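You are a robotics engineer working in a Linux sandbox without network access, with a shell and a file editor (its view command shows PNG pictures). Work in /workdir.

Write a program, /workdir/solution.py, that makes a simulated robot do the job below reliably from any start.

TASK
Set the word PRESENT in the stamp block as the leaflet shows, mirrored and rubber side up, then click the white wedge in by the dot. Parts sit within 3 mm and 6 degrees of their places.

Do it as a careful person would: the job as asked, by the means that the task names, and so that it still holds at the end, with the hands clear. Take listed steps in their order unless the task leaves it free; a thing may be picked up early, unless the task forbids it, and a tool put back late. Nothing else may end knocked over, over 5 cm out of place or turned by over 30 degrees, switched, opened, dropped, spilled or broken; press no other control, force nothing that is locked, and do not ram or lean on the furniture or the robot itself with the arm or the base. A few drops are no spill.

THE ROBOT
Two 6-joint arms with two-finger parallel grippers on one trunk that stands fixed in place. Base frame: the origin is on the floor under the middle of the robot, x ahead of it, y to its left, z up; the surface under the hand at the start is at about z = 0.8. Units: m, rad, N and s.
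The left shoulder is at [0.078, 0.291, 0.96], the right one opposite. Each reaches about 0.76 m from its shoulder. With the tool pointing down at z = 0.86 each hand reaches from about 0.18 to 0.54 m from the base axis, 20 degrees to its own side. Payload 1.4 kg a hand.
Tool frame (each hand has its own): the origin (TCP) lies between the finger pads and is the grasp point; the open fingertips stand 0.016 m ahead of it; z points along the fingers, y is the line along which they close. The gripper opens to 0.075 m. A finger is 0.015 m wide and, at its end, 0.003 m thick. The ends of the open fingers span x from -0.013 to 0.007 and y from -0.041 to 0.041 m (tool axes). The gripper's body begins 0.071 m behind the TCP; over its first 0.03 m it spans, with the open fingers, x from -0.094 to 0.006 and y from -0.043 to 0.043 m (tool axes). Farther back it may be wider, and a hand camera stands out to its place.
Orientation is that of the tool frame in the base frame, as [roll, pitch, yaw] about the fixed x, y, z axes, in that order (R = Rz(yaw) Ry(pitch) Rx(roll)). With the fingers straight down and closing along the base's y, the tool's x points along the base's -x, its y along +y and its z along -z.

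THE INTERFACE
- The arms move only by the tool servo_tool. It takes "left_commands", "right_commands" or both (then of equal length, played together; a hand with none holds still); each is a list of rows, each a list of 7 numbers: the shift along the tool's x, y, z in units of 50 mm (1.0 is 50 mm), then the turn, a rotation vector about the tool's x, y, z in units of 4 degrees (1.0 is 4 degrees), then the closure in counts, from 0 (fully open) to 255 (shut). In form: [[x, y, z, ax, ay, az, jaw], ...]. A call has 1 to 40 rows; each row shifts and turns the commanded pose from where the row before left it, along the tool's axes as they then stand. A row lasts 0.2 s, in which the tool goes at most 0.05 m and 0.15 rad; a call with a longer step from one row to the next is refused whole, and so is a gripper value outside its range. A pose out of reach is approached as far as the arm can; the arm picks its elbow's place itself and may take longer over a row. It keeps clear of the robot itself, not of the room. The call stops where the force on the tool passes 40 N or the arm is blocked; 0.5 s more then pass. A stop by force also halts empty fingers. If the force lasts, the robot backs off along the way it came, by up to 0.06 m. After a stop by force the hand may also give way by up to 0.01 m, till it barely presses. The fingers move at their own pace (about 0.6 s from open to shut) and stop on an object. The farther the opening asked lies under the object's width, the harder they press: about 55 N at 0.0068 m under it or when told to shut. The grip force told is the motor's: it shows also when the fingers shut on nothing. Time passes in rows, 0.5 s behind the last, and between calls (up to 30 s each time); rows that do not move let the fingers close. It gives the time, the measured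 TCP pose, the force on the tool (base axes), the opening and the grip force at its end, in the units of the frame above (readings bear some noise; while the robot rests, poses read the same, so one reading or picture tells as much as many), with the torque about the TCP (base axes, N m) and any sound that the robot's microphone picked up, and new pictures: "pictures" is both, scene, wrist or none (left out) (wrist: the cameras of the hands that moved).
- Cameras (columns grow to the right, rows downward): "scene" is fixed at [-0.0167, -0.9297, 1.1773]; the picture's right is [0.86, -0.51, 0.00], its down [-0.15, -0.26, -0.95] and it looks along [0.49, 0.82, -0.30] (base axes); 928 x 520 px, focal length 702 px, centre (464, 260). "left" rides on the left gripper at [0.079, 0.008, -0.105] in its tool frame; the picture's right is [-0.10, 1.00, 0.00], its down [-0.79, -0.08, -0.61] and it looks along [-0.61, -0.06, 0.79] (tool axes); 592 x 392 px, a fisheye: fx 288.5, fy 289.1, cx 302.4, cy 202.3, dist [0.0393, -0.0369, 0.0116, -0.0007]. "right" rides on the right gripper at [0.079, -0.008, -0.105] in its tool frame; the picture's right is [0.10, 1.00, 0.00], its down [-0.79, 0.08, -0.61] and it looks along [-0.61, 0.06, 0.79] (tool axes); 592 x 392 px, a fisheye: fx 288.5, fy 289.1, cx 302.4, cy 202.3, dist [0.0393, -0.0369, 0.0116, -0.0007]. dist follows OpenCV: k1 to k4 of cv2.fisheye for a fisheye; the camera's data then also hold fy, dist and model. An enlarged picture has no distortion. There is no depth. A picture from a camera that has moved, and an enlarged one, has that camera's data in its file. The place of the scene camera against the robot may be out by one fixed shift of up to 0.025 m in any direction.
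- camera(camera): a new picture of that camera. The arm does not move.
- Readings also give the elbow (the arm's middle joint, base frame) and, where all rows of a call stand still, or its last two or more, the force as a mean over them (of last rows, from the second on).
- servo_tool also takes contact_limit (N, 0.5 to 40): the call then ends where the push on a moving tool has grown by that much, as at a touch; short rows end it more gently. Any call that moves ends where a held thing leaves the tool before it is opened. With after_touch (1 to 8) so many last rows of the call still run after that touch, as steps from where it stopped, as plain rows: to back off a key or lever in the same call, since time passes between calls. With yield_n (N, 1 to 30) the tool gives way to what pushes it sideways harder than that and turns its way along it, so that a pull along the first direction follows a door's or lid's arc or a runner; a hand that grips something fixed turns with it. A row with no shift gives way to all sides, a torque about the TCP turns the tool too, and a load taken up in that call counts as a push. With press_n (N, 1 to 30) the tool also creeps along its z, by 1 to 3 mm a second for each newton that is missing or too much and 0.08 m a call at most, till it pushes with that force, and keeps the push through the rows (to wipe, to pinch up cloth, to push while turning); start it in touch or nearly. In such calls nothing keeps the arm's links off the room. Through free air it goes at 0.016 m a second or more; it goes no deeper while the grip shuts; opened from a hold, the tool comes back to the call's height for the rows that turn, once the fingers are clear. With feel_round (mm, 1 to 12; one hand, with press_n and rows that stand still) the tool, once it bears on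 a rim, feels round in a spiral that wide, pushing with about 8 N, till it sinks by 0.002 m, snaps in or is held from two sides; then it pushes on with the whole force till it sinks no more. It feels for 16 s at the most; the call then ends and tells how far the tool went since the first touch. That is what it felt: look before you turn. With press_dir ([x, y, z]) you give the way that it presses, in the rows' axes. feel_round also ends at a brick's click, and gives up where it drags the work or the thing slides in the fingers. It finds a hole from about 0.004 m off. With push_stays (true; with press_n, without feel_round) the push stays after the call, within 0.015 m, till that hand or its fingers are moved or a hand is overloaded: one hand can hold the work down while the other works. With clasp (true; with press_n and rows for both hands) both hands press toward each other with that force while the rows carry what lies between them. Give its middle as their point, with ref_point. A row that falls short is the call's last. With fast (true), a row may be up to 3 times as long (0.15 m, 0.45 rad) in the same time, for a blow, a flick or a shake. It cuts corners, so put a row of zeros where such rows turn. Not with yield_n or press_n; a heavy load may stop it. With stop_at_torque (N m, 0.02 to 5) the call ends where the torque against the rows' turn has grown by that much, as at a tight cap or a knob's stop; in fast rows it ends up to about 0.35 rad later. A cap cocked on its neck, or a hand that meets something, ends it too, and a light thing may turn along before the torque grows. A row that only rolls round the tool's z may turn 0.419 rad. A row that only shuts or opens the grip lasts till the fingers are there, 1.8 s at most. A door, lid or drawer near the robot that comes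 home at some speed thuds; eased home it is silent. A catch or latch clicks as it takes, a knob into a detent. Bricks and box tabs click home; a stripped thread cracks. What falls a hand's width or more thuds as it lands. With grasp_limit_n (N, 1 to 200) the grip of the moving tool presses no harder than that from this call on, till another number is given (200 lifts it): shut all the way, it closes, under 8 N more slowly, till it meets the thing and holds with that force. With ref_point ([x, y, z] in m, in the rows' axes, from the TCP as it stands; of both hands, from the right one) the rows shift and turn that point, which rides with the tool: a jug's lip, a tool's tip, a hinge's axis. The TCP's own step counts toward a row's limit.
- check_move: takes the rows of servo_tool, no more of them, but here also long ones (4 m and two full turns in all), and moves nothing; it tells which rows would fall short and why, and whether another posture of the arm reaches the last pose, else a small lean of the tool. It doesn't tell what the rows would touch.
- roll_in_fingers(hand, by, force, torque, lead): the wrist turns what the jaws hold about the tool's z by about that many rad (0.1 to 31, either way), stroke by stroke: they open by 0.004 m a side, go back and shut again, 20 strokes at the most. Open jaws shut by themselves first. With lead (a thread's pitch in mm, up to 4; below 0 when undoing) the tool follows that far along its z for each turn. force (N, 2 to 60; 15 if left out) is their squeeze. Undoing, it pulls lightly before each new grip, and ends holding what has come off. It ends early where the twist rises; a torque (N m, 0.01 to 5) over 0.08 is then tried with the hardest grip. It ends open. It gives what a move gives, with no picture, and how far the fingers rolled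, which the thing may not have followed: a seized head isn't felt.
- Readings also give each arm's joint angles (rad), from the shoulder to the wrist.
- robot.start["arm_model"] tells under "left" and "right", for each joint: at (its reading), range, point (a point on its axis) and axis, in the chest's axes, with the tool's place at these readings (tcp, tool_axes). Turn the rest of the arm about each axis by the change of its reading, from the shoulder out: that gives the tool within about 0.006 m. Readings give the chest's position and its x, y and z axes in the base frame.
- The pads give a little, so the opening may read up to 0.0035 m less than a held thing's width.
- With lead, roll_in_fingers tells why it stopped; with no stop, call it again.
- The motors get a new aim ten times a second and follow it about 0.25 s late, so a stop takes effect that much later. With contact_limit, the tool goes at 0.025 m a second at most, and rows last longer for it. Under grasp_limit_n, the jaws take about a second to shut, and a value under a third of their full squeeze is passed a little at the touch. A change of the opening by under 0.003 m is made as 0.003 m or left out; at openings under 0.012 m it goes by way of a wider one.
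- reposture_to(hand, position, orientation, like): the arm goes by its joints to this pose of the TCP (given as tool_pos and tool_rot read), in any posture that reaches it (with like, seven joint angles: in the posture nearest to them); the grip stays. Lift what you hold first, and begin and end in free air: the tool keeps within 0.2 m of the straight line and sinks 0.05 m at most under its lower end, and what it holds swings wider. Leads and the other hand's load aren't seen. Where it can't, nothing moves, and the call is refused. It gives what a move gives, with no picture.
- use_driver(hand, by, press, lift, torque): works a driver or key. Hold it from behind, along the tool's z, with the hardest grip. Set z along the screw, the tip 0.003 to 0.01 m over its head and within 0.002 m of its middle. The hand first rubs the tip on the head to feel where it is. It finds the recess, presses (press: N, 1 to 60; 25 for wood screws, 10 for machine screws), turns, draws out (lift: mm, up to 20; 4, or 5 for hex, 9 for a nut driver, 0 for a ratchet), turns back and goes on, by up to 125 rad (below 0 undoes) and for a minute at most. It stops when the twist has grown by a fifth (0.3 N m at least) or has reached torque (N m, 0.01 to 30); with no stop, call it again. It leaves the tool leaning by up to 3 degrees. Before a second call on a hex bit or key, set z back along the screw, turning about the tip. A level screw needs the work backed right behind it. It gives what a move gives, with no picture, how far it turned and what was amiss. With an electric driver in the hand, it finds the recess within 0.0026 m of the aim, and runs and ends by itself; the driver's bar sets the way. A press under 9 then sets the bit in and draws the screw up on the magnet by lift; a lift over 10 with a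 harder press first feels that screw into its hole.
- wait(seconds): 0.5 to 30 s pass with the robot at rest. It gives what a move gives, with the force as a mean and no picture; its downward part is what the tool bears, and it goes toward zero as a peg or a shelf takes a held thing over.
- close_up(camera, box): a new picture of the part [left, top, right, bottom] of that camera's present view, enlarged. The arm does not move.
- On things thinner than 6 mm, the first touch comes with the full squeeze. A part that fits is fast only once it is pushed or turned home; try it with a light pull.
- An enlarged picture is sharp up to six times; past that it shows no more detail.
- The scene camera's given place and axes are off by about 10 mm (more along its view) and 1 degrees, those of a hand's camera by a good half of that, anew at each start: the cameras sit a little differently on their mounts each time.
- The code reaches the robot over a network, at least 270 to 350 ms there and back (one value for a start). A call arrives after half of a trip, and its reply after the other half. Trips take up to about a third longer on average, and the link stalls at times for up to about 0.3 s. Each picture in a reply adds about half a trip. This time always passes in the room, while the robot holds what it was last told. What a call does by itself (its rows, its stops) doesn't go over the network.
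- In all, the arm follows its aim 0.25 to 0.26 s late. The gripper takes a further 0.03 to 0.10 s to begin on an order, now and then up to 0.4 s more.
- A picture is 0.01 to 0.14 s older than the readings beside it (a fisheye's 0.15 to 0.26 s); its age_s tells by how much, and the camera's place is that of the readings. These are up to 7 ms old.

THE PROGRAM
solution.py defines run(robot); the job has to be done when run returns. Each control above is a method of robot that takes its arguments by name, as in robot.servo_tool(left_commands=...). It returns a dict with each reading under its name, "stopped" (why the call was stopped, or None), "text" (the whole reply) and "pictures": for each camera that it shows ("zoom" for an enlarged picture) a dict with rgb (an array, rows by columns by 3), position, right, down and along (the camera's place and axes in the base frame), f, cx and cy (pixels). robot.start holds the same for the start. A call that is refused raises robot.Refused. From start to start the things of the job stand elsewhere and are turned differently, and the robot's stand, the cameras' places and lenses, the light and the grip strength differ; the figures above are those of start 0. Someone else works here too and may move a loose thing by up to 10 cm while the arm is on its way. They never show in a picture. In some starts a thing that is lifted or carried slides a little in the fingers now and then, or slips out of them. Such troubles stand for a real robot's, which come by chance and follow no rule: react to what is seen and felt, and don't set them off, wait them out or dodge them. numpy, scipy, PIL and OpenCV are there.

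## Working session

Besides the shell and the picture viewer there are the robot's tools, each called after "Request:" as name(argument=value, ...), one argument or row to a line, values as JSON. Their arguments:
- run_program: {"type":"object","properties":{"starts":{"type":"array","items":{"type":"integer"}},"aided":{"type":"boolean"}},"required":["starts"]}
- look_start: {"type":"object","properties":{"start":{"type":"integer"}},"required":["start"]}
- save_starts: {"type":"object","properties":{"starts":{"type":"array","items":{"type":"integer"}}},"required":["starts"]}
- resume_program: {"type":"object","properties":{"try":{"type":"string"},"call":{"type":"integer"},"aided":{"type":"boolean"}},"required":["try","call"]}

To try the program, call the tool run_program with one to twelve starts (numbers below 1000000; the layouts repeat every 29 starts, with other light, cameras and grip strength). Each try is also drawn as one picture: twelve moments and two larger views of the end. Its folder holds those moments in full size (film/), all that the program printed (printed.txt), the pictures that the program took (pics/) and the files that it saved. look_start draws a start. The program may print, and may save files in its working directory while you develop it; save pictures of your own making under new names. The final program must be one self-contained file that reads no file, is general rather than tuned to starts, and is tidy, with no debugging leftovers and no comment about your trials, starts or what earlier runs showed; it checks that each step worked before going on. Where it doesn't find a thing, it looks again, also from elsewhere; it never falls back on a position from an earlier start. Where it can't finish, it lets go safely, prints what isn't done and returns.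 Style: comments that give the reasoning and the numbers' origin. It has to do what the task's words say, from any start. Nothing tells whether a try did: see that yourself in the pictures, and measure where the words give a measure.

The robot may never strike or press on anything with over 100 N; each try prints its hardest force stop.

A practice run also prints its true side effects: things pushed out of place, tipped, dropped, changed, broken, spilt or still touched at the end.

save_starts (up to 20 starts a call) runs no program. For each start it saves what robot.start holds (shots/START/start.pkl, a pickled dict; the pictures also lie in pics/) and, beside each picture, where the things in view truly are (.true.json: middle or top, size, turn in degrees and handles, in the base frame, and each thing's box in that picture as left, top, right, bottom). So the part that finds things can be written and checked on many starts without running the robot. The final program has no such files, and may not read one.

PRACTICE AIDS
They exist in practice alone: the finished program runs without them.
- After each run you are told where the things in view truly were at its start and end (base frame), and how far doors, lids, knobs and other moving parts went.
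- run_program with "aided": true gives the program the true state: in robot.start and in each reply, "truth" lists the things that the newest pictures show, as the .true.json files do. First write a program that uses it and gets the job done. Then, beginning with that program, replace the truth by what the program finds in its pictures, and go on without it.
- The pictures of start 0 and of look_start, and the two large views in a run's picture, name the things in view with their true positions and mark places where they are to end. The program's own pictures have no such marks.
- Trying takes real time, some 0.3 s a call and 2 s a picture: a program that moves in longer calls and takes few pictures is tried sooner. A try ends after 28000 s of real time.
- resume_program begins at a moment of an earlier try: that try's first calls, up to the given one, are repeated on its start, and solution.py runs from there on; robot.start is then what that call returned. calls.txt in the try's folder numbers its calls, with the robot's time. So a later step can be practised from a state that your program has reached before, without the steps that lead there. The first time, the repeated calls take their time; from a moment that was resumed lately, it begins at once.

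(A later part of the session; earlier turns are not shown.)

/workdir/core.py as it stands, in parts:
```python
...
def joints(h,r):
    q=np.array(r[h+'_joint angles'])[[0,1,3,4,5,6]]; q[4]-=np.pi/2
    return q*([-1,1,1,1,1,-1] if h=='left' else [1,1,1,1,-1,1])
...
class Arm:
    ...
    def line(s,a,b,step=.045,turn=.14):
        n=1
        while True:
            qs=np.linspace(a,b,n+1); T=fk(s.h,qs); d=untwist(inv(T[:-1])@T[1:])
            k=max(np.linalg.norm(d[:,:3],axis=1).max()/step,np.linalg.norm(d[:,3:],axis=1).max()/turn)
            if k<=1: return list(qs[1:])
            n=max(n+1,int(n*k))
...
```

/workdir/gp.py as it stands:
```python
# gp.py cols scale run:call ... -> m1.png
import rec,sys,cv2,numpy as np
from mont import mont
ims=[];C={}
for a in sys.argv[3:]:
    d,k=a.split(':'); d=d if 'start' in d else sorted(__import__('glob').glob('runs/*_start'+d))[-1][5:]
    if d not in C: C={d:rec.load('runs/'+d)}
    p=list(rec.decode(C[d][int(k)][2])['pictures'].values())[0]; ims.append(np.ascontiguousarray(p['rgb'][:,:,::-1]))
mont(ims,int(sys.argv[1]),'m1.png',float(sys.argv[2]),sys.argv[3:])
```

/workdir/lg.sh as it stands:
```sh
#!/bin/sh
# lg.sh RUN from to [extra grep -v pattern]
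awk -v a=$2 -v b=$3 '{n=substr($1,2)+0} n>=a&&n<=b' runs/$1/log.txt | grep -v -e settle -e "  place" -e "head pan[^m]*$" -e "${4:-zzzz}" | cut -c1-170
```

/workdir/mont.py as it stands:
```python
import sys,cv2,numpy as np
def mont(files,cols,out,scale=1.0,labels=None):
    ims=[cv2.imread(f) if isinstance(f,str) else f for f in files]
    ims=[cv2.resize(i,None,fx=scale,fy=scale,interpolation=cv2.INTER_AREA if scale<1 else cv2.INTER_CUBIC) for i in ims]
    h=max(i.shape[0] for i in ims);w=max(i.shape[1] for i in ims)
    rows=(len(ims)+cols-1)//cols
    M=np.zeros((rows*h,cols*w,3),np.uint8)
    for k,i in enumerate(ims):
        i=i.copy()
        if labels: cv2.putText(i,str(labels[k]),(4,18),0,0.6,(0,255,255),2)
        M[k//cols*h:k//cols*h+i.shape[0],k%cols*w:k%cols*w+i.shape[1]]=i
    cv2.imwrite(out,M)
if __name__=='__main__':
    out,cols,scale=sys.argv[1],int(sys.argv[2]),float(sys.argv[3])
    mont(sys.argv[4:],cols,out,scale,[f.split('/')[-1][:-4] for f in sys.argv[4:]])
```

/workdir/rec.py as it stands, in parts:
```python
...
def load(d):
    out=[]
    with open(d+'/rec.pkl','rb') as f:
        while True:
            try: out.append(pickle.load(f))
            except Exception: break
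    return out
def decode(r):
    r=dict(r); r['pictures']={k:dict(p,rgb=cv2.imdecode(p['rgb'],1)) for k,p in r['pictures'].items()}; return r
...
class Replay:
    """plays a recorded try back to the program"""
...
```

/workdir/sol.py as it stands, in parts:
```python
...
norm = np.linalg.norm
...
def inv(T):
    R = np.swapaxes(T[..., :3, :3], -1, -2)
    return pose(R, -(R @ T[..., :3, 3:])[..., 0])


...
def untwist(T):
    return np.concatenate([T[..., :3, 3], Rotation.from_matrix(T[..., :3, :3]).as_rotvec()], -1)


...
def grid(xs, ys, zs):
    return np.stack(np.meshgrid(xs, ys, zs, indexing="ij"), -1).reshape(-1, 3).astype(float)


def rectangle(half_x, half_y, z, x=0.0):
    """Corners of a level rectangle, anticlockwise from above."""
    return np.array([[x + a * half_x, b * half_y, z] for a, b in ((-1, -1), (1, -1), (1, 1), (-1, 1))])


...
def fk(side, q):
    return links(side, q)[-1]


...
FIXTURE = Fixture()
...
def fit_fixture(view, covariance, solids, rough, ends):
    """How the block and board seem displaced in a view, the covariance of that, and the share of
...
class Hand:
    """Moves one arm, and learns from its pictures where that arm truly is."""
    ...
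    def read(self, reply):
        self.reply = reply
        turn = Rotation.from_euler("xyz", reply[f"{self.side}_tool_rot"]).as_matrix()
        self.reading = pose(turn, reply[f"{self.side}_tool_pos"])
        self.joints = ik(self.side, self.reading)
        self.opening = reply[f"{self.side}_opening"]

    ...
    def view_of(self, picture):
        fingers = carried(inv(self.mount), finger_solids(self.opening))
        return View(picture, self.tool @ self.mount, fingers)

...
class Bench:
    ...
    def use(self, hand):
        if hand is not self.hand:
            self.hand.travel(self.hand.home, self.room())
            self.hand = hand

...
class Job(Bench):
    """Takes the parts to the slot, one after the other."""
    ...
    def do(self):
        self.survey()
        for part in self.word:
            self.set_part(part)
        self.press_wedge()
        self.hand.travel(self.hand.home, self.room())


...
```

```bash
cd /workdir && ./lg.sh 010_start1 130 479 " load " | grep -v -e "adopt [^Ew]" -e check -e over -e slid | head -60
```

```text
[132 217]   gone P [-0.05   0.097 -0.012]
[139 232] inspect N right 0.82 rival 0.51 (-79.6 -88.5 -12.2) yaw 90 tilt 0 ERR [ 0.4  0.5 -0.2] dyaw 180 ttilt 0 
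[139 232] plan N 1.12 right [0. 1. 0.] tilt 25
[148 246] grip N 21.1 of 22.0 42.3
[151 248] destination 1.18 True (0.0 33.1 5.5) yaw 90 tilt 0 tilt 25
[164 261] down [-0.7 -2.4 -0.2] [ 1.1 -0.3 -0.2] [8.6, 2.7, 1.0]
[170 270] seat N 0.79 rival 0.62 (-0.7 41.9 3.0) yaw -90 tilt 5 ERR [-0.7  0.9  1. ] dyaw 0 ttilt 0 
[174 279] inspect E left 0.89 rival 0.78 (2.6 182.1 -12.1) yaw -78 tilt 0 ERR [ 0.6  0.1 -0.1] dyaw 0 ttilt 0 
[178 286] inspect S right 0.78 rival 0.74 (-154.6 -268.7 -21.2) yaw 125 tilt 0 ERR [ 0.4 -0.7 -0.2] dyaw -1 ttilt 0 
[181 292] inspect S right 0.72 rival 0.62 (-156.0 -268.5 -19.1) yaw 125 tilt 0 ERR [-1.  -0.5  1.9] dyaw -1 ttilt 0 
[181 292] plan S 0.32 right [0. 1. 0.] tilt -35
[189 303] grip S 21.1 of 22.0 41.1
[192 305] destination 0.38 True (0.0 -0.9 5.5) yaw -90 tilt 0 tilt -36
[206 325] down [0.6 1.1 1.8] [0.  0.1 0.3] [1.1, -1.2, 1.9]
[212 334]   gone S [0.    0.006 0.003]
[213 334] seat S 0.92 rival 0.88 (0.1 9.4 3.0) yaw -91 tilt 0 ERR [ 0.1 -0.6  1. ] dyaw 0 ttilt 0 
[216 338] inspect E right 0.89 rival 0.77 (-119.1 -45.2 -12.0) yaw -166 tilt 0 ERR [-0.1 -0.2 -0. ] dyaw 1 ttilt 0 
[216 338] plan E 0.15 right [ 0. -1.  0.] tilt 15
[226 353] grip E 21.1 of 22.0 40.8
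[229 355] destination 0.31 True (0.0 -16.4 5.5) yaw -90 tilt 0 tilt 16
[244 371] down [1.7 0.1 6. ] [ 0.3 -0.6 -0. ] [2.6, 0.4, 6.8]
[255 382] down [3.4 1.8 5.9] [ 0.3 -0.9 -0.2] [-2.4, -1.2, 4.9]
[265 392] down [-0.   0.1 -0.1] [-0.4 -0.2  0. ] [0.5, 0.7, 0.0]
[271 401]   adopt E 0.66 (-0.1 -4.7 3.0) yaw -91 tilt 0 ERR [-0.1 -0.7  1. ] dyaw -1 ttilt 0
[272 401] seat E 0.88 rival 0.75 (-0.2 -4.2 3.0) yaw -90 tilt 0 ERR [-0.2 -0.2  1. ] dyaw -0 ttilt 0 
[275 406] inspect R right 0.87 rival 0.58 (-69.9 55.5 -12.1) yaw 60 tilt 0 ERR [ 0.1  0.5 -0.1] dyaw 0 ttilt 0 
[275 406] plan R 0.82 right [0. 1. 0.] tilt 5
[283 417] grip R 21.1 of 22.0 41.4
[286 419] destination 0.83 True (0.0 -33.9 5.5) yaw -90 tilt 0 tilt 5
[299 436] down [ 0.   0.2 -1.5] [ 0.   0.2 -0. ] [-1.0, -0.4, -0.8]
[306 444] seat R 0.39 rival 0.62 (0.3 -25.0 3.0) yaw -90 tilt 0 ERR [ 0.3 -3.   1. ] dyaw 0 ttilt 0 
[309 448] inspect R right 0.84 rival 0.51 (0.4 -22.4 3.0) yaw -90 tilt 0 ERR [ 0.4 -0.4  1. ] dyaw 0 ttilt 0 
[312 452] inspect P right 0.88 rival 0.71 (-49.5 97.2 -12.0) yaw -82 tilt 0 ERR [ 0.5 -0.8 -0. ] dyaw 0 ttilt 0 
[312 452] plan P 0.87 right [ 0. -1.  0.] tilt 20
[321 468] grip P 21.1 of 22.0 42.8
[324 470] destination 0.67 True (0.0 -51.9 5.5) yaw -90 tilt 0 tilt 21
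[339 486] down [3.5 1.  5.7] [ 0.3 -0.8  0. ] [4.3, 0.5, 5.9]
[350 498] down [1.5 0.6 6.5] [ 0.6 -0.4 -0. ] [-3.0, -0.5, 4.8]
[361 509] down [-0.1  0.4 -0.1] [ 0.  -0.2 -0.1] [3.9, 0.8, 0.9]
[368 517] seat P 0.47 rival 0.70 (-0.3 -42.4 3.0) yaw -90 tilt 0 ERR [-1.3 -5.4  1. ] dyaw -0 ttilt 0 
[371 522] inspect P right 0.83 rival 0.59 (-0.1 -37.8 2.8) yaw -90 tilt 0 ERR [-1.1 -0.8  0.8] dyaw 0 ttilt 0 
[375 531] inspect wedge left 0.41 rival 0.40 (-91.4 189.2 -17.1) yaw -77 tilt 90 ERR [-183.4  334.2    5.9] dyaw -75 ttilt 180 
[378 538]   paper [('0.66', array([  93., -146.])), ('0.65', array([  93., -146.])), ('0.55', array([  47., -256.])), ('0.53', array([ 82., -31.]))]
[382 538]   adopt wedge 0.81 (92.4 -146.3 -23.0) yaw 178 tilt 180 ERR [ 0.4 -1.3  0. ] dyaw -180 ttilt 180
[385 552] inspect wedge right 0.85 rival 0.82 (92.5 -145.9 -23.2) yaw 178 tilt 0 ERR [ 0.5 -0.9 -0.2] dyaw 180 ttilt 180 
[388 559] inspect wedge right 0.85 rival 0.73 (92.5 -146.4 -22.2) yaw 178 tilt 180 ERR [ 0.5 -1.4  0.8] dyaw 180 ttilt 180 
[388 559] plan wedge 4.91 right [0. 1. 0.] tilt 50
[397] ODD stopped in row 1 (right hand): the arm was blocked (hand on something outside); the commanded pose is now the measured one {'stops so far': 1, 'stopped in row 1
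[397 576] SETBACK the right arm stopped: stopped in row 1 (right hand): the arm was blocked (hand on something outside); the commanded pose is now the measured one
[398] ODD None {'stops so far': 1}
[399] ODD None {'stops so far': 1}
[400] ODD None {'stops so far': 1}
[401] ODD None {'stops so far': 1}
[403 588] inspect wedge right 0.70 rival 0.68 (92.8 -155.9 -23.5) yaw -5 tilt 52 
[404] ODD None {'stops so far': 1}
[406 594] inspect wedge right 0.80 rival 0.76 (92.4 -162.3 -22.7) yaw -6 tilt 180 
[407] ODD None {'stops so far': 1}
[409 599] inspect wedge right 0.82 rival 0.65 (92.4 -162.3 -22.4) yaw 175 tilt 180 
[409 599] plan wedge 6.42 right [0. 1. 0.] tilt 50
[410] ODD None {'stops so far': 1}
```

```bash
cd /workdir && python3 gp.py 4 0.66 2:110 2:116 2:120 2:125 2:128 2:154 2:228 2:250 1:390 1:394 1:402 18:83; awk '{n=substr($1,2)+0} n>=230&&n<=265' runs/010_start1/log.txt | grep -v adopt | cut -c1-130;  awk '{n=substr($1,2)+0} n>=388&&n<=398' runs/010_start1/log.txt | cut -c1-130
```

```text
[231 360]   place right share 0.82  [ 2.2 -0.3 -0.4  6.8  2.3  3. ]
[232 360] load E 0.89 [ 0.1  0.  -0. ] 9.0 (-1.0 -13.5 34.6) yaw -90 tilt 1 ERR [-1.   1.5 -0.4] dyaw 0 ttilt 1 
[234 363]   settle 0 [ 0.5 -0.3  4.3] [-0. 14. -8.  3.  3.  1.]
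[235 364]   settle 1 [0.9 0.3 3.2] [ 1.  7. -1.  1. -1.  1.]
[236 365]   settle 2 [ 1.  -0.4  1.7] [ 1.  4. -1.  2.  0.  1.]
[237 366]   settle 3 [-0.3 -0.6 -1.7] [ 1. -4.  2. -2. -1.  1.]
[238 366]   place right share 0.89  [ 0.3 -0.1  0.1  2.7 -0.5  0.7]
[239 366] load E 0.88 [-0.  0. -0.] 0.0 (-0.2 -17.3 13.4) yaw -90 tilt 0 ERR [-1.2  1.7 -0.6] dyaw 0 ttilt 1 
[239 366] over [-0.3 -1.  -1.6] [-0.2  0.3  0. ]
[240 369]   settle 0 [1.  1.2 6.5] [-1.  9.  9. -9. -0.  0.]
[241 370]   settle 1 [1.1 0.6 5.4] [-1.  8.  6. -6.  1.  1.]
[242 371]   settle 2 [ 2.1 -0.2  5.6] [ 2.  9.  5. -4.  0.  2.]
[243 371]   place right share 0.91  [ 0.6 -0.4  0.3  0.5  1.   0.2]
[244 371] load E 0.89 [-0.  0. -0.] -1.0 (1.6 -16.4 11.5) yaw -90 tilt 1 ERR [-0.4  1.6 -0.5] dyaw -0 ttilt 2 
[244 371] down [1.7 0.1 6. ] [ 0.3 -0.6 -0. ] [2.6, 0.4, 6.8]
[245 374]   settle 0 [-0.5  0.4 -2.7] [ -1. -22.  30. -22.  -1.  -1.]
[246 375]   settle 1 [ 0.8 -0.2 -2.3] [  2. -17.  23. -13.  -2.  -1.]
[247 376]   settle 2 [2.3 0.5 0.8] [ 1. -1.  4.  5. -1. -1.]
[248 377]   settle 3 [-0.3  1.7  1.3] [-4.  1.  3. -1.  1. -2.]
[249 377]   place right share 0.88  [-2.2  0.7 -0.9  2.2  0.3 -1.9]
[250 377] load E 0.87 [ 0.  0. -0.] 1.0 (0.5 -16.9 14.8) yaw -90 tilt 0 ERR [-0.5  2.1 -0.2] dyaw 0 ttilt 2 
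[250 377] over [ 0.4 -0.5 -0.2] [-0.  0.  0.]
[251 380]   settle 0 [3.  1.6 6.3] [  1.  -1.  26. -15.  -2.   2.]
[252 381]   settle 1 [3.  1.8 5.6] [-1.  3. 15. -5.  1.  1.]
[253 382]   settle 2 [2.9 1.4 4.6] [-1.  5.  8.  1.  3. -3.]
[254 382]   place right share 0.88  [ 0.6  0.5  1.  -0.8  1.6 -0.8]
[255 382] load E 0.84 [-0. -0. -0.] -0.0 (3.2 -14.7 11.4) yaw -90 tilt 1 ERR [ 0.2  1.3 -0.6] dyaw -0 ttilt 2 
[255 382] down [3.4 1.8 5.9] [ 0.3 -0.9 -0.2] [-2.4, -1.2, 4.9]
[256 384]   settle 0 [0.9 0.3 3.2] [  0.  -4.  20. -15.   1.  -2.]
[257 385]   settle 1 [2.7 1.3 4. ] [ 1. -3. 20. -8. -1. -2.]
[258 386]   settle 2 [2.5 1.1 3.5] [ -0.  -4.  21. -10.   0.   7.]
[259 388]   settle 3 [-0.4  0.2 -1.9] [ -1.   2. -11.   9.   0.   4.]
[260 388]   place right share 0.88  [-0.8 -0.2 -0.8  2.  -1.9 -1.4]
[261 388] load E 0.86 [ 0. -0. -0.] -1.0 (-0.7 -16.7 12.0) yaw -90 tilt 0 ERR [0.3 1.3 0. ] dyaw 0 ttilt 1 
[261 388] over [-0.7 -0.3 -3. ] [-0.1 -0.1  0.3]
[262 391]   settle 0 [-0.3  0.4  1.6] [-1.  3.  0. -2. -0. -1.]
[263 392]   settle 1 [ 0.5 -0.3 -0.9] [ 1. -4.  4. -1.  1. -1.]
[264 392]   place right share 0.90  [ 0.8 -0.5  0.5 -0.9  0.3  1.2]
[265 392] load E 0.78 [ 0.1 -0.  -0. ] 6.0 (-0.0 -16.2 5.4) yaw -90 tilt 0 ERR [-0.   0.8 -0.6] dyaw 0 ttilt 1 
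[265 392] down [-0.   0.1 -0.1] [-0.4 -0.2  0. ] [0.5, 0.7, 0.0]
[388 559] inspect wedge right 0.85 rival 0.73 (92.5 -146.4 -22.2) yaw 178 tilt 180 ERR [ 0.5 -1.4  0.8] dyaw 180 ttilt 180 
[388 559] plan wedge 4.91 right [0. 1. 0.] tilt 50
[390 564]   place right share 0.91 rough [-2.9 -0.6 -0.4  0.1  0.1  0.5]
[391 564] check wedge 0.74 3.5 (95.5 -146.4 -22.8) yaw 176 tilt 180 ERR [ 3.5 -1.4  0.2] dyaw 178 ttilt 180 
[394 568]   place right share 0.71  [ 0.5 -0.2  0.2  0.1 -1.9 -0.1]
[395 568] check wedge 0.63 4.4 (92.6 -145.0 -22.7) yaw 0 tilt 180 ERR [ 0.6 -0.   0.3] dyaw 2 ttilt 180 
[395 568]   settle 0 [-3.2 -0.3  3. ] [  -81.   804. -1741.  2415.   329. -3258.]
[396 574]   settle 1 [49.7 22.2 59.8] [ -55.  116.  -11.  838.  -93. -999.]
[397] ODD stopped in row 1 (right hand): the arm was blocked (hand on something outside); the commanded pose is now the measured o
[397 576] SETBACK the right arm stopped: stopped in row 1 (right hand): the arm was blocked (hand on something outside); the comma
[398] ODD None {'stops so far': 1}
```

View /workdir/m1.png

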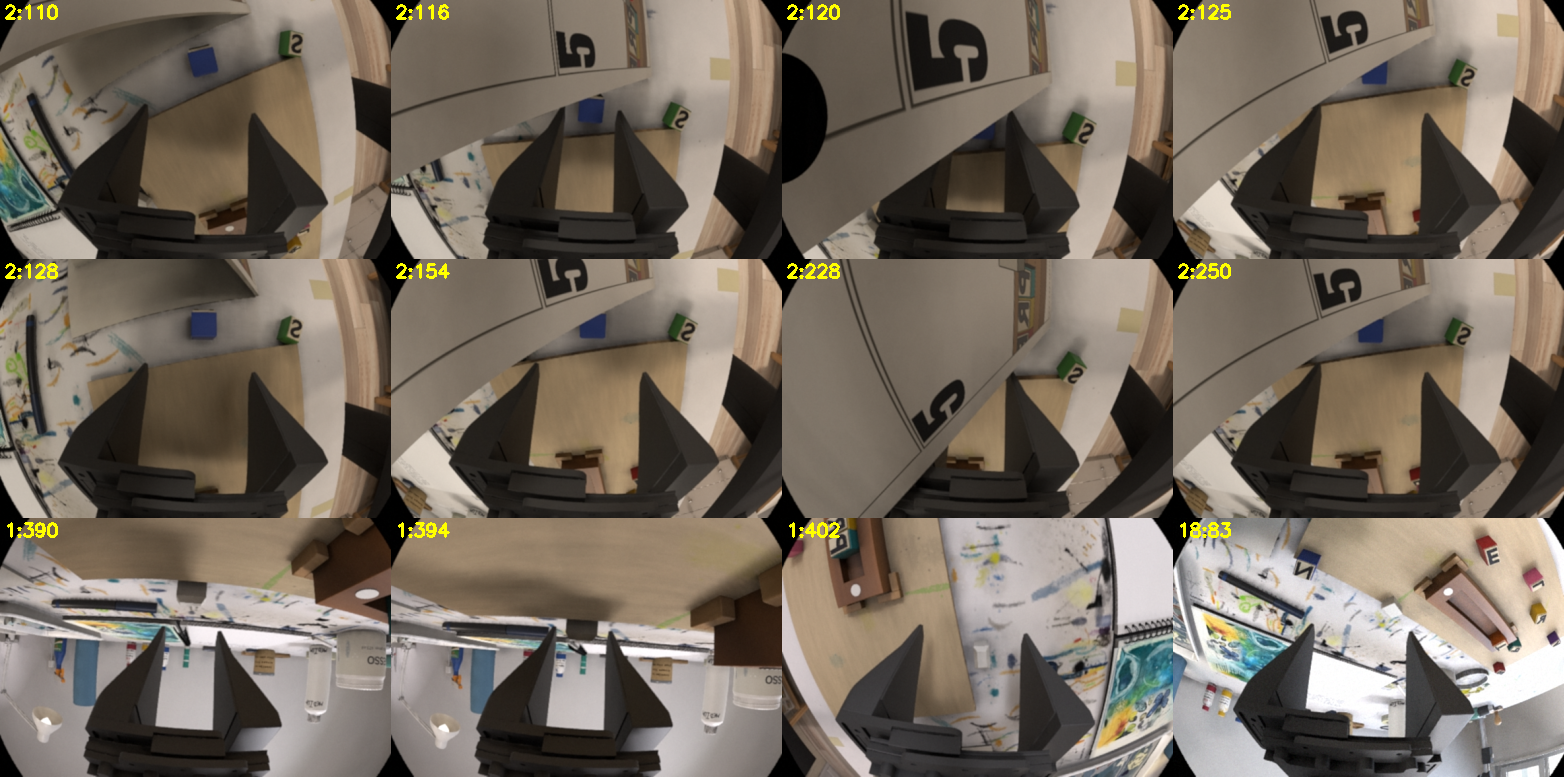

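```bash
cd /workdir && cat > w4.py <<'E'
# collect (cmd, q before, q after, caller) for every send of recorded runs
import sys,pickle,importlib,rec,devlog,contextlib,io,numpy as np,traceback
run=sys.argv[1]; O=importlib.import_module('sol_'+run[:3]); devlog.QUIET[0]=True; out=[]
send=O.Hand.send
def s2(self,commands,**o):
    q0,c0=self.joints.copy(),self.command.copy(); fr=[f.name for f in traceback.extract_stack()[-5:-1]]
    send(self,commands,**o)
    out.append(dict(n=rec.NOW[0],side=self.side,q0=q0,c0=c0,cmds=np.array(commands),q=self.joints.copy(),aim=np.array(self.aim),head=self.heading.copy(),step=self.in_step,fr=fr,load=bool(self.load),f=self.reply[self.side+'_force'],o=o,tool=self.tool,t=self.reply['t']))
O.Hand.send=s2
r=rec.Replay('/workdir/runs/'+run)
with contextlib.redirect_stdout(io.StringIO()):
    try: O.Job(r).do()
    except (r.End,O.Setback) as e: pass
pickle.dump(out,open('/tmp/moves_%s.pkl'%run,'wb')); print(run,len(out),rec.NOW)
E
export OMP_NUM_THREADS=1; ls runs | grep 010_ | xargs -P2 -n1 python3 w4.py
```

```text
010_start0 86 [152, 211.5]
010_start1 255 [479, 707.2]
010_start18 65 [104, 169.9]
010_start12 249 [474, 740.0]
010_start20 137 [248, 371.8]
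010_start2 251 [488, 826.4]
010_start21 344 [648, 1076.9]
010_start5 440 [825, 1069.3]
```

```bash
cd /workdir && cat > w5.py <<'E'
import pickle,glob,numpy as np,matplotlib; matplotlib.use('Agg'); import matplotlib.pyplot as plt
fig,ax=plt.subplots(6,4,figsize=(16,13))
for c,(run,side) in enumerate((('1','right'),('5','right'),('12','left'),('21','right'))):
    M=[m for m in pickle.load(open('/tmp/moves_010_start%s.pkl'%run,'rb')) if m['side']==side and m['step'] and not m['o']]
    for j in range(6):
        d=np.array([m['q'][j]-m['q0'][j] for m in M]); lag=np.array([m['cmds'][-1][j]-m['q'][j] for m in M]); f=np.array([np.linalg.norm(m['f']) for m in M])
        ax[j,c].scatter(np.arcsinh(d/.002),lag*1e3,c=np.array([m['q'][1] for m in M]),s=8,cmap='jet'); ax[j,c].set_ylim(-35,35) if j in (1,2) else ax[j,c].set_ylim(-20,20); ax[j,c].grid()
    ax[0,c].set_title(run+side)
plt.tight_layout(); plt.savefig('m1.png',dpi=85)
E
python3 w5.py
```

```text
Traceback (most recent call last):
  File "/workdir/w5.py", line 1, in <module>
    import pickle,glob,numpy as np,matplotlib; matplotlib.use('Agg'); import matplotlib.pyplot as plt
    ^^^^^^^^^^^^^^^^^^^^^^^^^^^^^^^^^^^^^^^^^
ModuleNotFoundError: No module named 'matplotlib'
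```

View /workdir/m1.png

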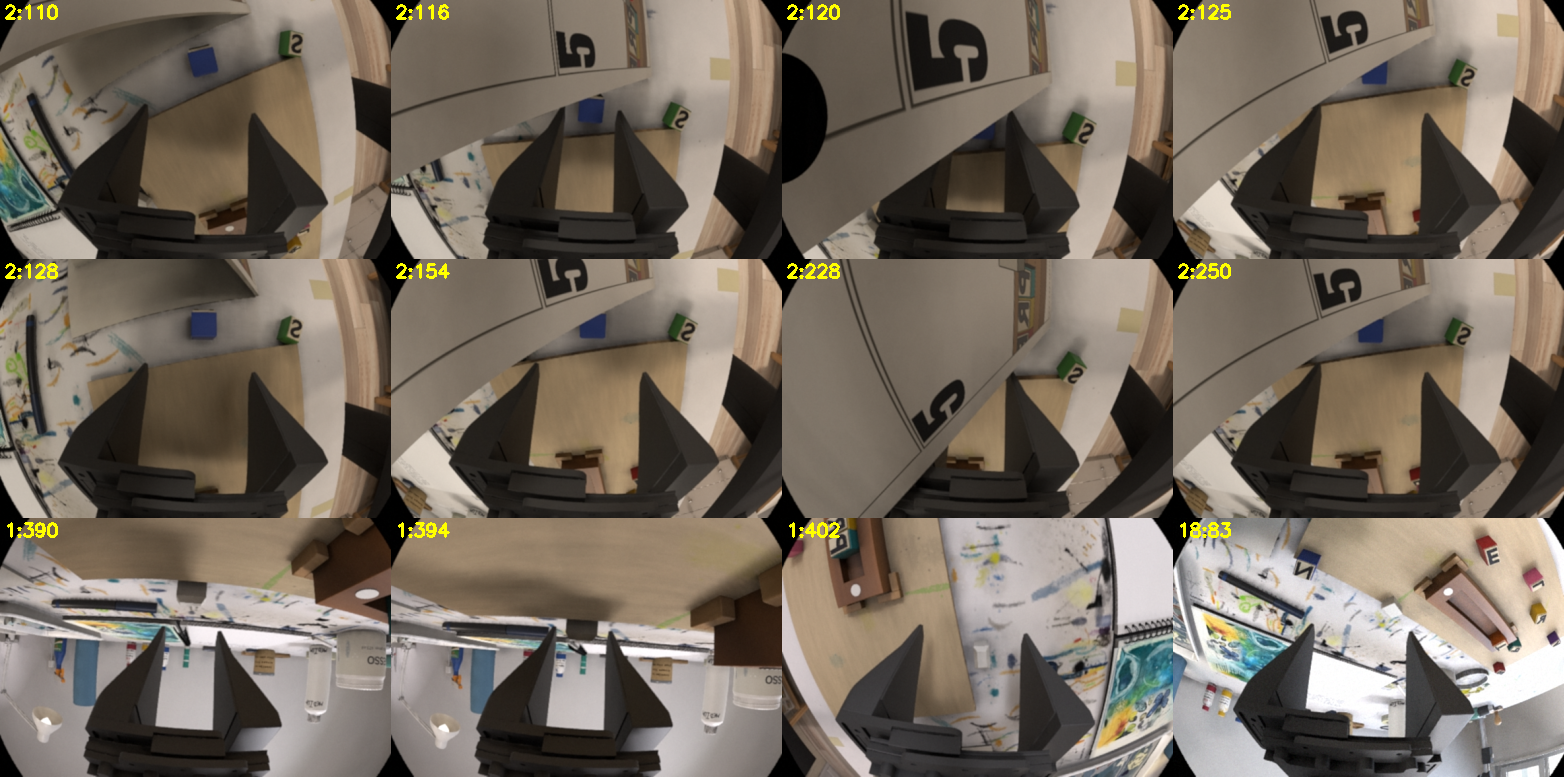

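```bash
cd /workdir && cat > plot.py <<'E'
import cv2,numpy as np
def scatter(x,y,xl,yl,c=None,title='',w=390,h=200):
    im=np.full((h,w,3),255,np.uint8); X=lambda v:int((v-xl[0])/(xl[1]-xl[0])*w); Y=lambda v:int(h-(v-yl[0])/(yl[1]-yl[0])*h)
    st=10**np.floor(np.log10((yl[1]-yl[0])/3))
    for v in np.arange(np.ceil(yl[0]/st)*st,yl[1],st): cv2.line(im,(0,Y(v)),(w,Y(v)),(150,)*3 if abs(v)<1e-9 else (225,)*3); cv2.putText(im,'%g'%v,(0,Y(v)),0,.35,(0,0,0))
    cv2.line(im,(X(0),0),(X(0),h),(150,)*3)
    c=np.zeros(len(x)) if c is None else (c-np.min(c))/(np.ptp(c)+1e-9); col=cv2.applyColorMap((c*255).astype(np.uint8)[:,None],cv2.COLORMAP_JET)[:,0]
    for a,b,k in zip(x,y,col): cv2.circle(im,(X(a),Y(b)),2,k.tolist(),-1)
    cv2.putText(im,title,(40,12),0,.45,(0,0,0)); cv2.rectangle(im,(0,0),(w-1,h-1),(0,0,0)); return im
E
cat > w5.py <<'E'
import pickle,glob,numpy as np,cv2
from plot import scatter
cols=[]
for c,(run,side) in enumerate((('1','right'),('5','right'),('12','left'),('21','right'))):
    M=[m for m in pickle.load(open('/tmp/moves_010_start%s.pkl'%run,'rb')) if m['side']==side and m['step'] and not m['o']]; ims=[]
    for j in range(6):
        d=np.array([m['q'][j]-m['q0'][j] for m in M]); lag=np.array([m['cmds'][-1][j]-m['q'][j] for m in M])
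        ims.append(scatter(np.arcsinh(d/.002),lag*1e3,(-7,7),(-35,35) if j in (1,2) else (-20,20),np.array([m['q'][1] for m in M]),run+side+' j%d'%j,h=170))
    cols.append(np.vstack(ims))
cv2.imwrite('m1.png',np.hstack(cols))
E
python3 w5.py
```

```text
(no output)
```

View /workdir/m1.png

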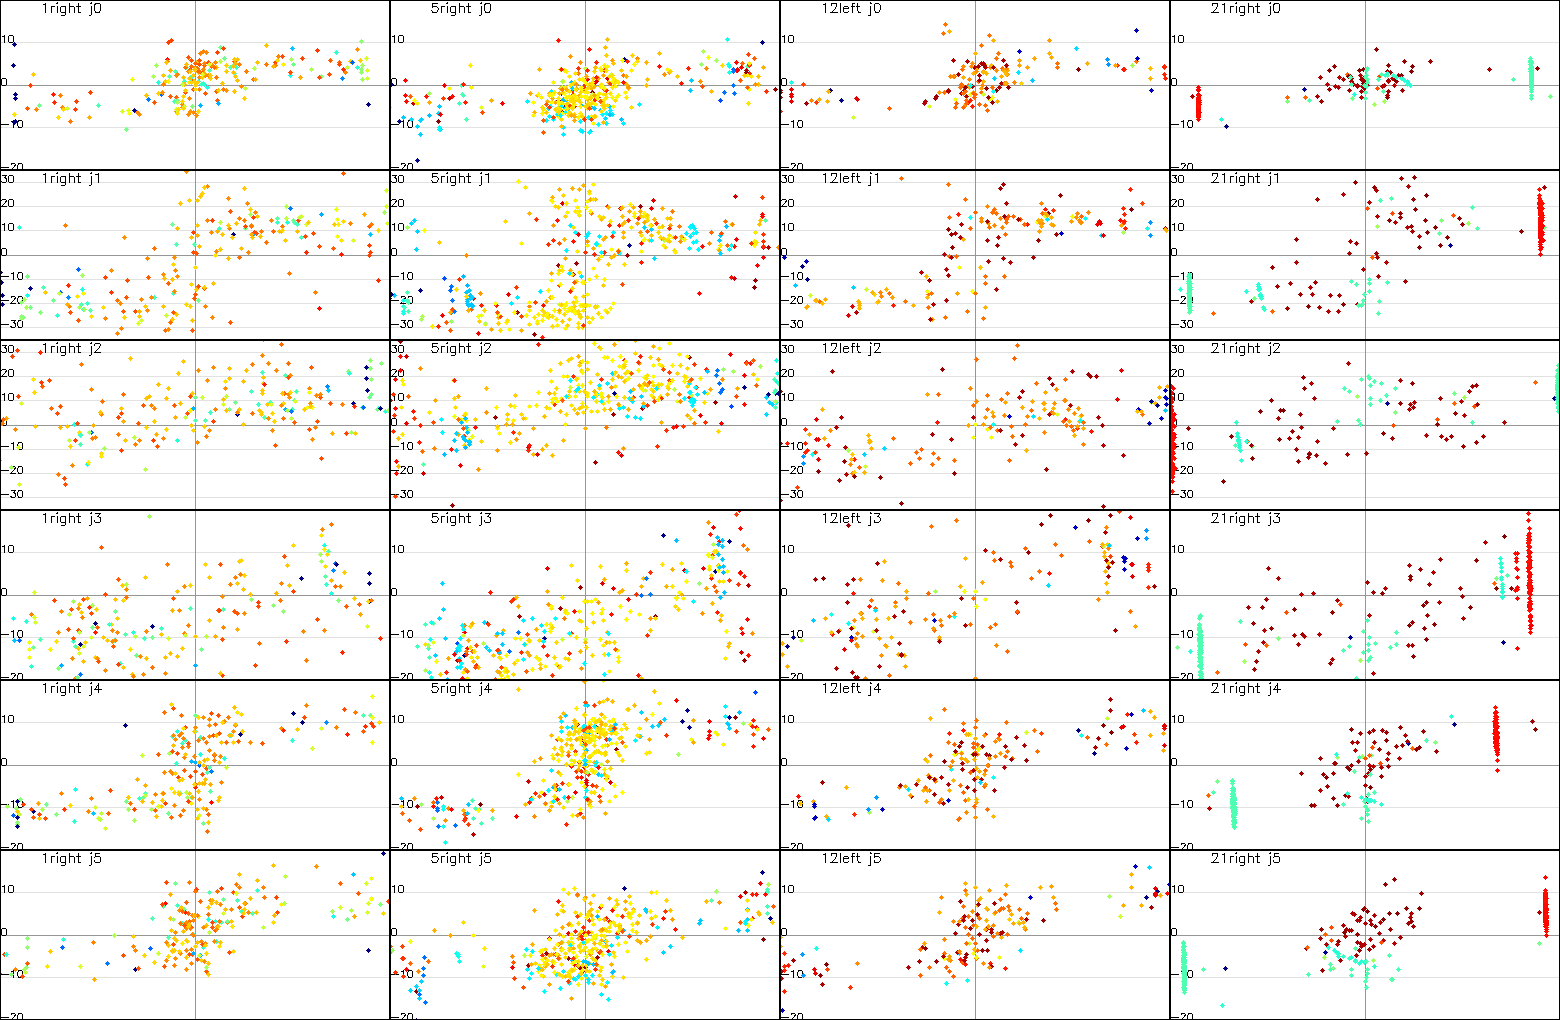

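```bash
cd /workdir && cat > w6.py <<'E'
import pickle,glob,numpy as np,cv2,rec
from sol import *
np.set_printoptions(precision=1,suppress=True,linewidth=200)
M=[m for m in pickle.load(open('/tmp/moves_010_start21.pkl','rb')) if m['side']=='right' and m['n']>290]
L=rec.load('runs/010_start21')
for m in M[0:44:2]:
    r=L[m['n']][2]; ja=np.delete(np.array(r['right_joint angles']),2)
    print(m['n'],len(m['cmds']),(m['cmds'][-1]*1e3).round(),((m['cmds'][-1]-m['q'])*1e3),(fk('right',m['cmds'][-1])[:3,3]-fk('right',m['q'])[:3,3])*1e3,(ja-m['q'])*1e3)
E
python3 w6.py
```

```text
291 9 [  736.   286.  1872.   940.   -39. -1412.] [ -1.4 -20.9  17.8 -13.   -7.9 -10.8] [ 0.7 -1.9  2.8] [   0.6    0.    -0.3    0.4 1633.1    0.1]
295 9 [  738.   284.  1875.   938.   -39. -1410.] [  3.6 -19.9  16.3 -11.  -12.5  -4.8] [-0.  -1.2  3. ] [   0.9    0.5    0.6    0.  1625.4    0.3]
299 9 [  738.   284.  1874.   939.   -39. -1410.] [  2.8 -22.1  18.1 -11.  -11.8 -11.1] [-0.1 -1.5  3.3] [   2.2   -1.2    1.5   -1.6 1627.6    0.6]
303 9 [  738.   283.  1875.   938.   -37. -1409.] [  1.8 -21.3  18.4 -13.1 -12.8  -2.8] [ 0.2 -1.9  3. ] [   0.9    0.7    0.1   -0.3 1619.1    1.1]
306 4 [  741.   245.  1758.  1090.   -32. -1411.] [  1.7 -22.4   0.9   2.6  -8.   -5.5] [ 0.7 -0.5  7.3] [  -1.     0.     0.5   -0.1 1619.3    0.3]
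309 9 [  738.   282.  1877.   939.   -37. -1411.] [  2.1 -17.3  12.7  -4.8 -13.   -9.9] [ 0.1 -1.9  3.1] [   0.7    0.6   -1.9    0.7 1619.3    0.1]
313 9 [  737.   285.  1872.   938.   -38. -1410.] [  0.6 -18.8  18.6 -15.9 -13.5 -10.6] [ 1.1 -1.8  2.2] [   0.6    0.2   -1.8    0.9 1619.5    0.9]
317 9 [  737.   285.  1873.   939.   -38. -1410.] [  3.7 -19.3  15.2  -9.1  -9.4  -9.4] [-0.4 -0.8  2.9] [   1.7   -0.1   -0.7    0.4 1628.9    0.1]
321 9 [  737.   285.  1873.   940.   -39. -1410.] [  5.1 -18.3  12.   -5.6 -11.8  -4.7] [-0.4 -0.8  3.5] [   0.6    0.9    0.2    0.9 1623.8    0. ]
325 9 [  737.   285.  1873.   939.   -38. -1410.] [  0.2 -16.9  13.6  -7.1  -9.8  -9.2] [ 0.2 -1.9  2.6] [   0.2   -0.    -0.5    0.2 1627.2    0.7]
329 9 [  737.   284.  1873.   938.   -37. -1411.] [  3.  -22.8  22.4 -15.8 -10.5  -6. ] [-0.6 -1.6  2.4] [   1.1   -2.2   -0.1   -0.6 1623.4    1.5]
333 9 [  738.   284.  1874.   937.   -38. -1409.] [  2.2 -17.8  14.7  -8.4 -10.9  -5.8] [-0.1 -1.6  2.7] [   1.7    0.1   -0.4    0.3 1626.2    0.1]
337 9 [  738.   284.  1875.   938.   -40. -1410.] [  4.3 -18.4  18.8 -14.5 -13.2  -2.9] [-0.2 -1.2  2. ] [   1.5   -0.3    1.2    0.2 1625.4    1.9]
341 9 [  737.   285.  1873.   939.   -38. -1409.] [  4.1 -21.   19.5 -13.6  -8.6  -8. ] [-0.7 -0.8  2.4] [  -0.1   -0.9    1.7   -1.3 1629.5    0.4]
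344 4 [  738.   247.  1754.  1092.   -38. -1408.] [  2.8 -17.9  -6.8   7.5  -6.6  -7.4] [1.1 0.7 7.7] [  -0.1    0.5   -2.1   -0.2 1630.9   -0.5]
347 9 [  738.   285.  1873.   939.   -38. -1407.] [  0.2 -20.2  18.5 -13.4  -7.9 -11.9] [ 0.3 -1.5  2.4] [   1.8    0.1   -0.2    0.4 1629.7    0.2]
351 9 [  737.   284.  1874.   939.   -38. -1410.] [  1.1 -20.9  18.6 -12.6  -8.3 -12.5] [ 0.  -1.4  2.6] [   0.7   -0.2    1.8   -2.4 1629.6   -0.9]
355 9 [  737.   285.  1873.   939.   -38. -1409.] [  3.1 -15.2  16.1 -15.1 -12.   -1.8] [ 0.4 -0.9  1.6] [   1.2   -2.1    1.9   -0.7 1625.4    2.5]
359 9 [  737.   285.  1872.   939.   -38. -1410.] [  3.1 -17.5  17.7 -13.  -10.5  -9.7] [-0.1 -1.1  1.8] [   1.3    1.3   -0.7    1.2 1627.9    2.7]
363 9 [  737.   285.  1873.   938.   -39. -1409.] [  4.2 -17.5  18.6 -15.4 -14.1  -9.5] [ 0.3 -1.1  1.8] [   0.3   -0.9   -0.2    1.4 1619.6   -0.4]
367 9 [  737.   285.  1873.   939.   -39. -1410.] [  0.8 -19.2  17.7 -10.6 -10.  -10.9] [ 0.  -2.   2.4] [  -1.3   -0.4   -0.2   -0.9 1627.9   -0.8]
371 9 [  737.   285.  1872.   940.   -38. -1412.] [  3.3 -20.1  19.9 -13.6 -12.   -7.5] [-0.3 -1.5  2.2] [   1.2   -1.1    1.4   -0.3 1623.4    1.6]
```

```bash
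cd /workdir && cat > w7.py <<'E'
import pickle,glob,numpy as np,cv2,rec,state,devlog
from sol import *
np.set_printoptions(precision=2,suppress=True,linewidth=200)
J=state.get('010_start21',292); h=J.hand; L=rec.load('runs/010_start21'); out=[]
for n in range(292,620):
    if L[n][0]!='camera': continue
    r=rec.decode(L[n][2]); h.read(r)
    if abs(h.joints[1]-.303)>.02 or abs(h.joints[2]-1.857)>.03: continue
    V=h.view_of(r['pictures']['right']); sh,c,share=fit_fixture(V,np.diag([.004]*3+[.02]*3)**2,FIXTURE.solids,False,True)
    if not out: T0=h.tool
    ja=np.delete(np.array(r['right_joint angles']),2)
    out.append(np.r_[untwist(inv(T0)@h.tool),untwist(inv(T0)@inv(sh)@h.tool),ja,h.joints]*1e3)
o=np.array(out); o-=o.mean(0); print(len(o)); print('reading sd',o[:,:6].std(0)); print('camera sd',o[:,6:12].std(0)); print('diff sd',(o[:,:6]-o[:,6:12]).std(0))
print('joint readings sd',o[:,12:18].std(0),'ik sd',o[:,18:].std(0))
print(L[300][2]['text'][:700])
E
python3 w7.py
```

```text
Traceback (most recent call last):
  File "/workdir/w7.py", line 7, in <module>
    r=rec.decode(L[n][2]); h.read(r)
                           ~~~~~~^^^
  File "/workdir/sol.py", line 1024, in read
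    turn = Rotation.from_euler("xyz", reply[f"{self.side}_tool_rot"]).as_matrix()
                                      ~~~~~^^^^^^^^^^^^^^^^^^^^^^^^^
KeyError: 'right_tool_rot'
```

```bash
cd /workdir && python3 - <<'E'
import re
s=open('w7.py').read()
s=s.replace("r=rec.decode(L[n][2]); h.read(r)","r=rec.decode(L[n][2]); r0=L[n-1][2]\n    if 'right_tool_rot' not in r0: continue\n    h.read(r0)").replace("r['right_joint angles']","r0['right_joint angles']")
s+="\nprint(L[299][2]['text'][:900]); print({k:v for k,v in rec.decode(L[300][2])['pictures']['right'].items() if k!='rgb'})"
open('w7.py','w').write(s)
E
python3 w7.py
```

```text
78
reading sd [0.67 0.82 0.78 2.44 2.38 2.5 ]
camera sd [0.67 0.82 0.79 2.25 2.31 2.58]
diff sd [0.24 0.27 0.2  1.05 0.86 1.32]
joint readings sd [1.92 3.76 3.66 3.87 2.38 2.88] ik sd [1.97 3.78 3.72 4.   2.3  3.01]
taken
t: 452.8
left_tool_pos: [0.239, 0.3301, 1.0326]
left_tool_rot: [-3.141, 0.164, 3.141]
left_force: [-0.2, -0.1, -0.1]
left_torque: [0.02, 0.02, -0.03]
left_opening: 0.075
left_grip_force: 0.0
left_joint angles: [-0.152, -0.3, 0.0, 1.852, 1.428, 1.546, -0.15]
left_elbow: [0.002, 0.2907, 1.212]
right_tool_pos: [0.3415, -0.1101, 0.8859]
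right_tool_rot: [-3.107, -0.022, -1.009]
right_force: [4.2, 3.5, 0.3]
right_torque: [-0.01, 0.09, 0.0]
right_opening: 0.0748
right_grip_force: 0.1
right_joint angles: [0.737, 0.305, 0.0, 1.857, 0.948, 1.6, -1.398]
right_elbow: [0.1338, -0.2331, 1.212]
right joints allow a turn about the tool's z of: [3.665, -0.524]
chest position: [-0.0001, 0.0001, 0.96]
chest axes: [[1.0, 0.0, 0.0], [0.0, 1.0, 0.0], [0.0, 0.0, 1.0]]
{'position': array([ 0.39, -0.17,  0.99]), 'right': array([-0.79, -0.61, -0.03]), 'down': array([-0.51,  0.63,  0.59]), 'along': array([-0.34,  0.48, -0.81]), 'f': 288.5, 'cx': 302.4, 'cy': 202.3, 'fy': 289.1, 'dist': array([ 0.04, -0.04,  0.01, -0.  ]), 'model': 'fisheye', 'age_s': 0.198}
```

```bash
cd /workdir
./lg.sh 010_start5 326 708 "adopt\|check\|over\| load " | head -50; python3 mont.py m1.png 6 0.9 runs/010_start5/dbg/{0309,0315,0320,0325,0047,0091}.jpg runs/010_start1/dbg/{0306,0368,0375}.jpg runs/010_start21/dbg/0{120,130,140}.jpg 2>&1 | tail -1; ./lg.sh 010_start21 100 158 "adopt\|check\| load " | head -30
```

```text
[333 470] down [ 0.5 -3.4  2.3] [-11.3  -0.1   0.2] [-0.8, -0.4, -1.0]
[334 474] slid 0.002 lag 7.5 [3.8, -0.6, 0.5]
[337 477]   gone S [0.    0.001 0.003]
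[338 477] seat S 0.88 rival 0.85 (0.3 5.6 3.0) yaw -89 tilt 0 ERR [ 0.3 -0.4  1. ] dyaw -0 ttilt 0 
[341 481] inspect E right 0.91 rival 0.80 (-112.7 -54.1 -12.1) yaw 4 tilt 0 ERR [ 0.3 -0.1 -0.1] dyaw -1 ttilt 0 
[341 481] plan E 0.13 right [0. 1. 0.] tilt -10
[351 494] grip E 21.0 of 22.0 50.6
[354 496] destination 0.17 True (0.0 -16.4 5.5) yaw -90 tilt 0 tilt -10
[366 510] down [ 0.9 -1.5 -0.2] [-2.8  0.3 -0.2] [0.3, -0.1, 0.6]
[367 513] slid 0.002 lag 2.3 [-0.6, -1.1, -0.2]
[370 516]   gone E [ 0.    -0.01   0.003]
[371 516] seat E 0.68 rival 0.82 (0.1 -10.0 3.0) yaw -90 tilt 0 ERR [ 0.1 -1.   1. ] dyaw -1 ttilt 0 
[375 523]   gone E [ 0.001 -0.01   0.008]
[380 531] inspect E right 0.90 rival 0.77 (-0.2 -9.0 2.9) yaw -89 tilt 0 ERR [-0.2  0.   0.9] dyaw -0 ttilt 0 
[383 535] inspect R right 0.92 rival 0.64 (-113.2 75.2 -12.0) yaw 156 tilt 0 ERR [-0.2  0.2 -0. ] dyaw 0 ttilt 0 
[383 535] plan R 0.11 right [ 0. -1.  0.] tilt 15
[392 548] grip R 21.0 of 22.0 60.0
[395 550] destination 0.30 True (0.0 -33.9 5.5) yaw -90 tilt 0 tilt 16
[410 569] down [1.4 0.5 5.9] [ 0.  -0.3 -0.2] [1.8, 1.1, 9.1]
[430 588] down [3.3 1.  6. ] [-0.1 -0.5 -0.1] [1.6, 0.6, 8.7]
[440 598] down [2.6 2.  6.4] [ 0.3 -0.4 -0.4] [3.4, 1.6, 10.0]
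[440 598] SETBACK the R does not go into the slot
[452 615] inspect R right 0.88 rival 0.60 (-107.6 -198.3 -12.2) yaw -90 tilt 0 ERR [ 0.4  0.7 -0.2] dyaw 1 ttilt 0 
[452 615] plan R 0.11 right [ 0. -1.  0.] tilt 15
[460 625] grip R 21.0 of 22.0 48.7
[463 627] destination 0.15 True (0.0 -33.9 5.5) yaw -90 tilt 0 tilt 16
[478 644] down [3.4 1.6 6.5] [ 0.3 -1.  -0. ] [1.5, 1.3, 9.6]
[484 650] down [-0.2 -0.6  1.4] [-0.4  0.6 -0. ] [-3.0, -0.2, 1.0]
[485 653] slid 0.002 lag 0.2 [-2.5, -1.3, 0.8]
[486 654] slid 0.0045 lag 1.6 [-3.3, -2.3, -0.7]
[487 656] slid 0.007 lag 3.7 [-1.3, -2.3, -1.2]
[491 658] seat R 0.80 rival 0.68 (-0.6 -30.6 5.5) yaw -87 tilt 4 ERR [-0.6 -2.6  3.5] dyaw 3 ttilt 0 
[494 665] inspect P right 0.85 rival 0.64 (-50.9 143.3 -12.1) yaw -56 tilt 0 ERR [ 0.1  0.3 -0.1] dyaw -0 ttilt 0 
[494 665] plan P 0.11 right [ 0. -1.  0.] tilt 15
[504 680] grip P 21.0 of 22.0 50.4
[507 682] destination 0.40 True (0.0 -53.4 5.5) yaw -90 tilt 0 tilt 16
[521 698] down [1.8 0.5 5.5] [ 0.1 -0.3 -0.2] [-1.0, -0.5, 6.0]
[529 706] down [3.2 0.5 5.7] [ 0.2 -0.7  0.1] [1.5, 0.4, 5.3]
[540 718] down [1.6 0.2 5.7] [ 0.1 -0.2 -0.3] [-0.2, -0.8, 8.0]
[540 718] SETBACK the P does not go into the slot
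[552 734] inspect P right 0.77 rival 0.60 (-107.9 -200.6 -12.2) yaw -91 tilt 0 ERR [-0.9  0.4 -0.2] dyaw 0 ttilt 0 
[552 734] plan P 0.11 right [ 0. -1.  0.] tilt 15
[561 746] grip P 21.0 of 22.0 59.8
[564 748] destination 0.11 True (0.0 -53.4 5.5) yaw -90 tilt 0 tilt 15
[589 774] down [2.9 1.1 6.6] [ 0.1 -0.5 -0.3] [3.0, 0.6, 9.0]
[597 782] down [3.  1.2 6.6] [ 0.2 -1.1 -0. ] [-4.0, -1.3, 9.0]
[623 806] down [2.8 0.3 6.3] [ 0.1 -0.5 -0.2] [0.0, 1.1, 9.9]
[623 806] SETBACK the P does not go into the slot
[635 823] inspect P right 0.80 rival 0.58 (-109.2 -197.7 -13.5) yaw -89 tilt 5 ERR [-1.2  1.3 -1.5] dyaw 1 ttilt 0 
[635 823] plan P 0.32 right [ 0. -1.  0.] tilt 14
[103 137] grip N 21.0 of 22.0 43.8
[106 139] destination 0.20 True (0.0 33.1 5.5) yaw 90 tilt 0 tilt 16
[116 152] over [-1.5 -0.5 -1. ] [0.1 0.2 0.3]
[120 156] over [ 0.6  0.5 -0.2] [-0.3  0.2 -0. ]
[125 161] down [1.7 0.2 7.7] [ 1.1 -0.7  0. ] [-0.1, 0.3, 5.1]
[130 166] over [0.9 0.1 0.1] [-0.2  0.1 -0.1]
[135 170] down [2.6 0.8 7.6] [ 0.5 -0.8  0.1] [-5.7, -5.5, 3.0]
[140 176] over [-0.3 -0.  -1. ] [0.1 0.  0. ]
[145 181] down [1.4 1.4 7.6] [ 0.3 -0.5 -0.2] [-3.7, -3.6, 4.0]
[145 181] SETBACK the N does not go into the slot
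[158 199]   gone N [-0.11  -0.13  -0.012]
```

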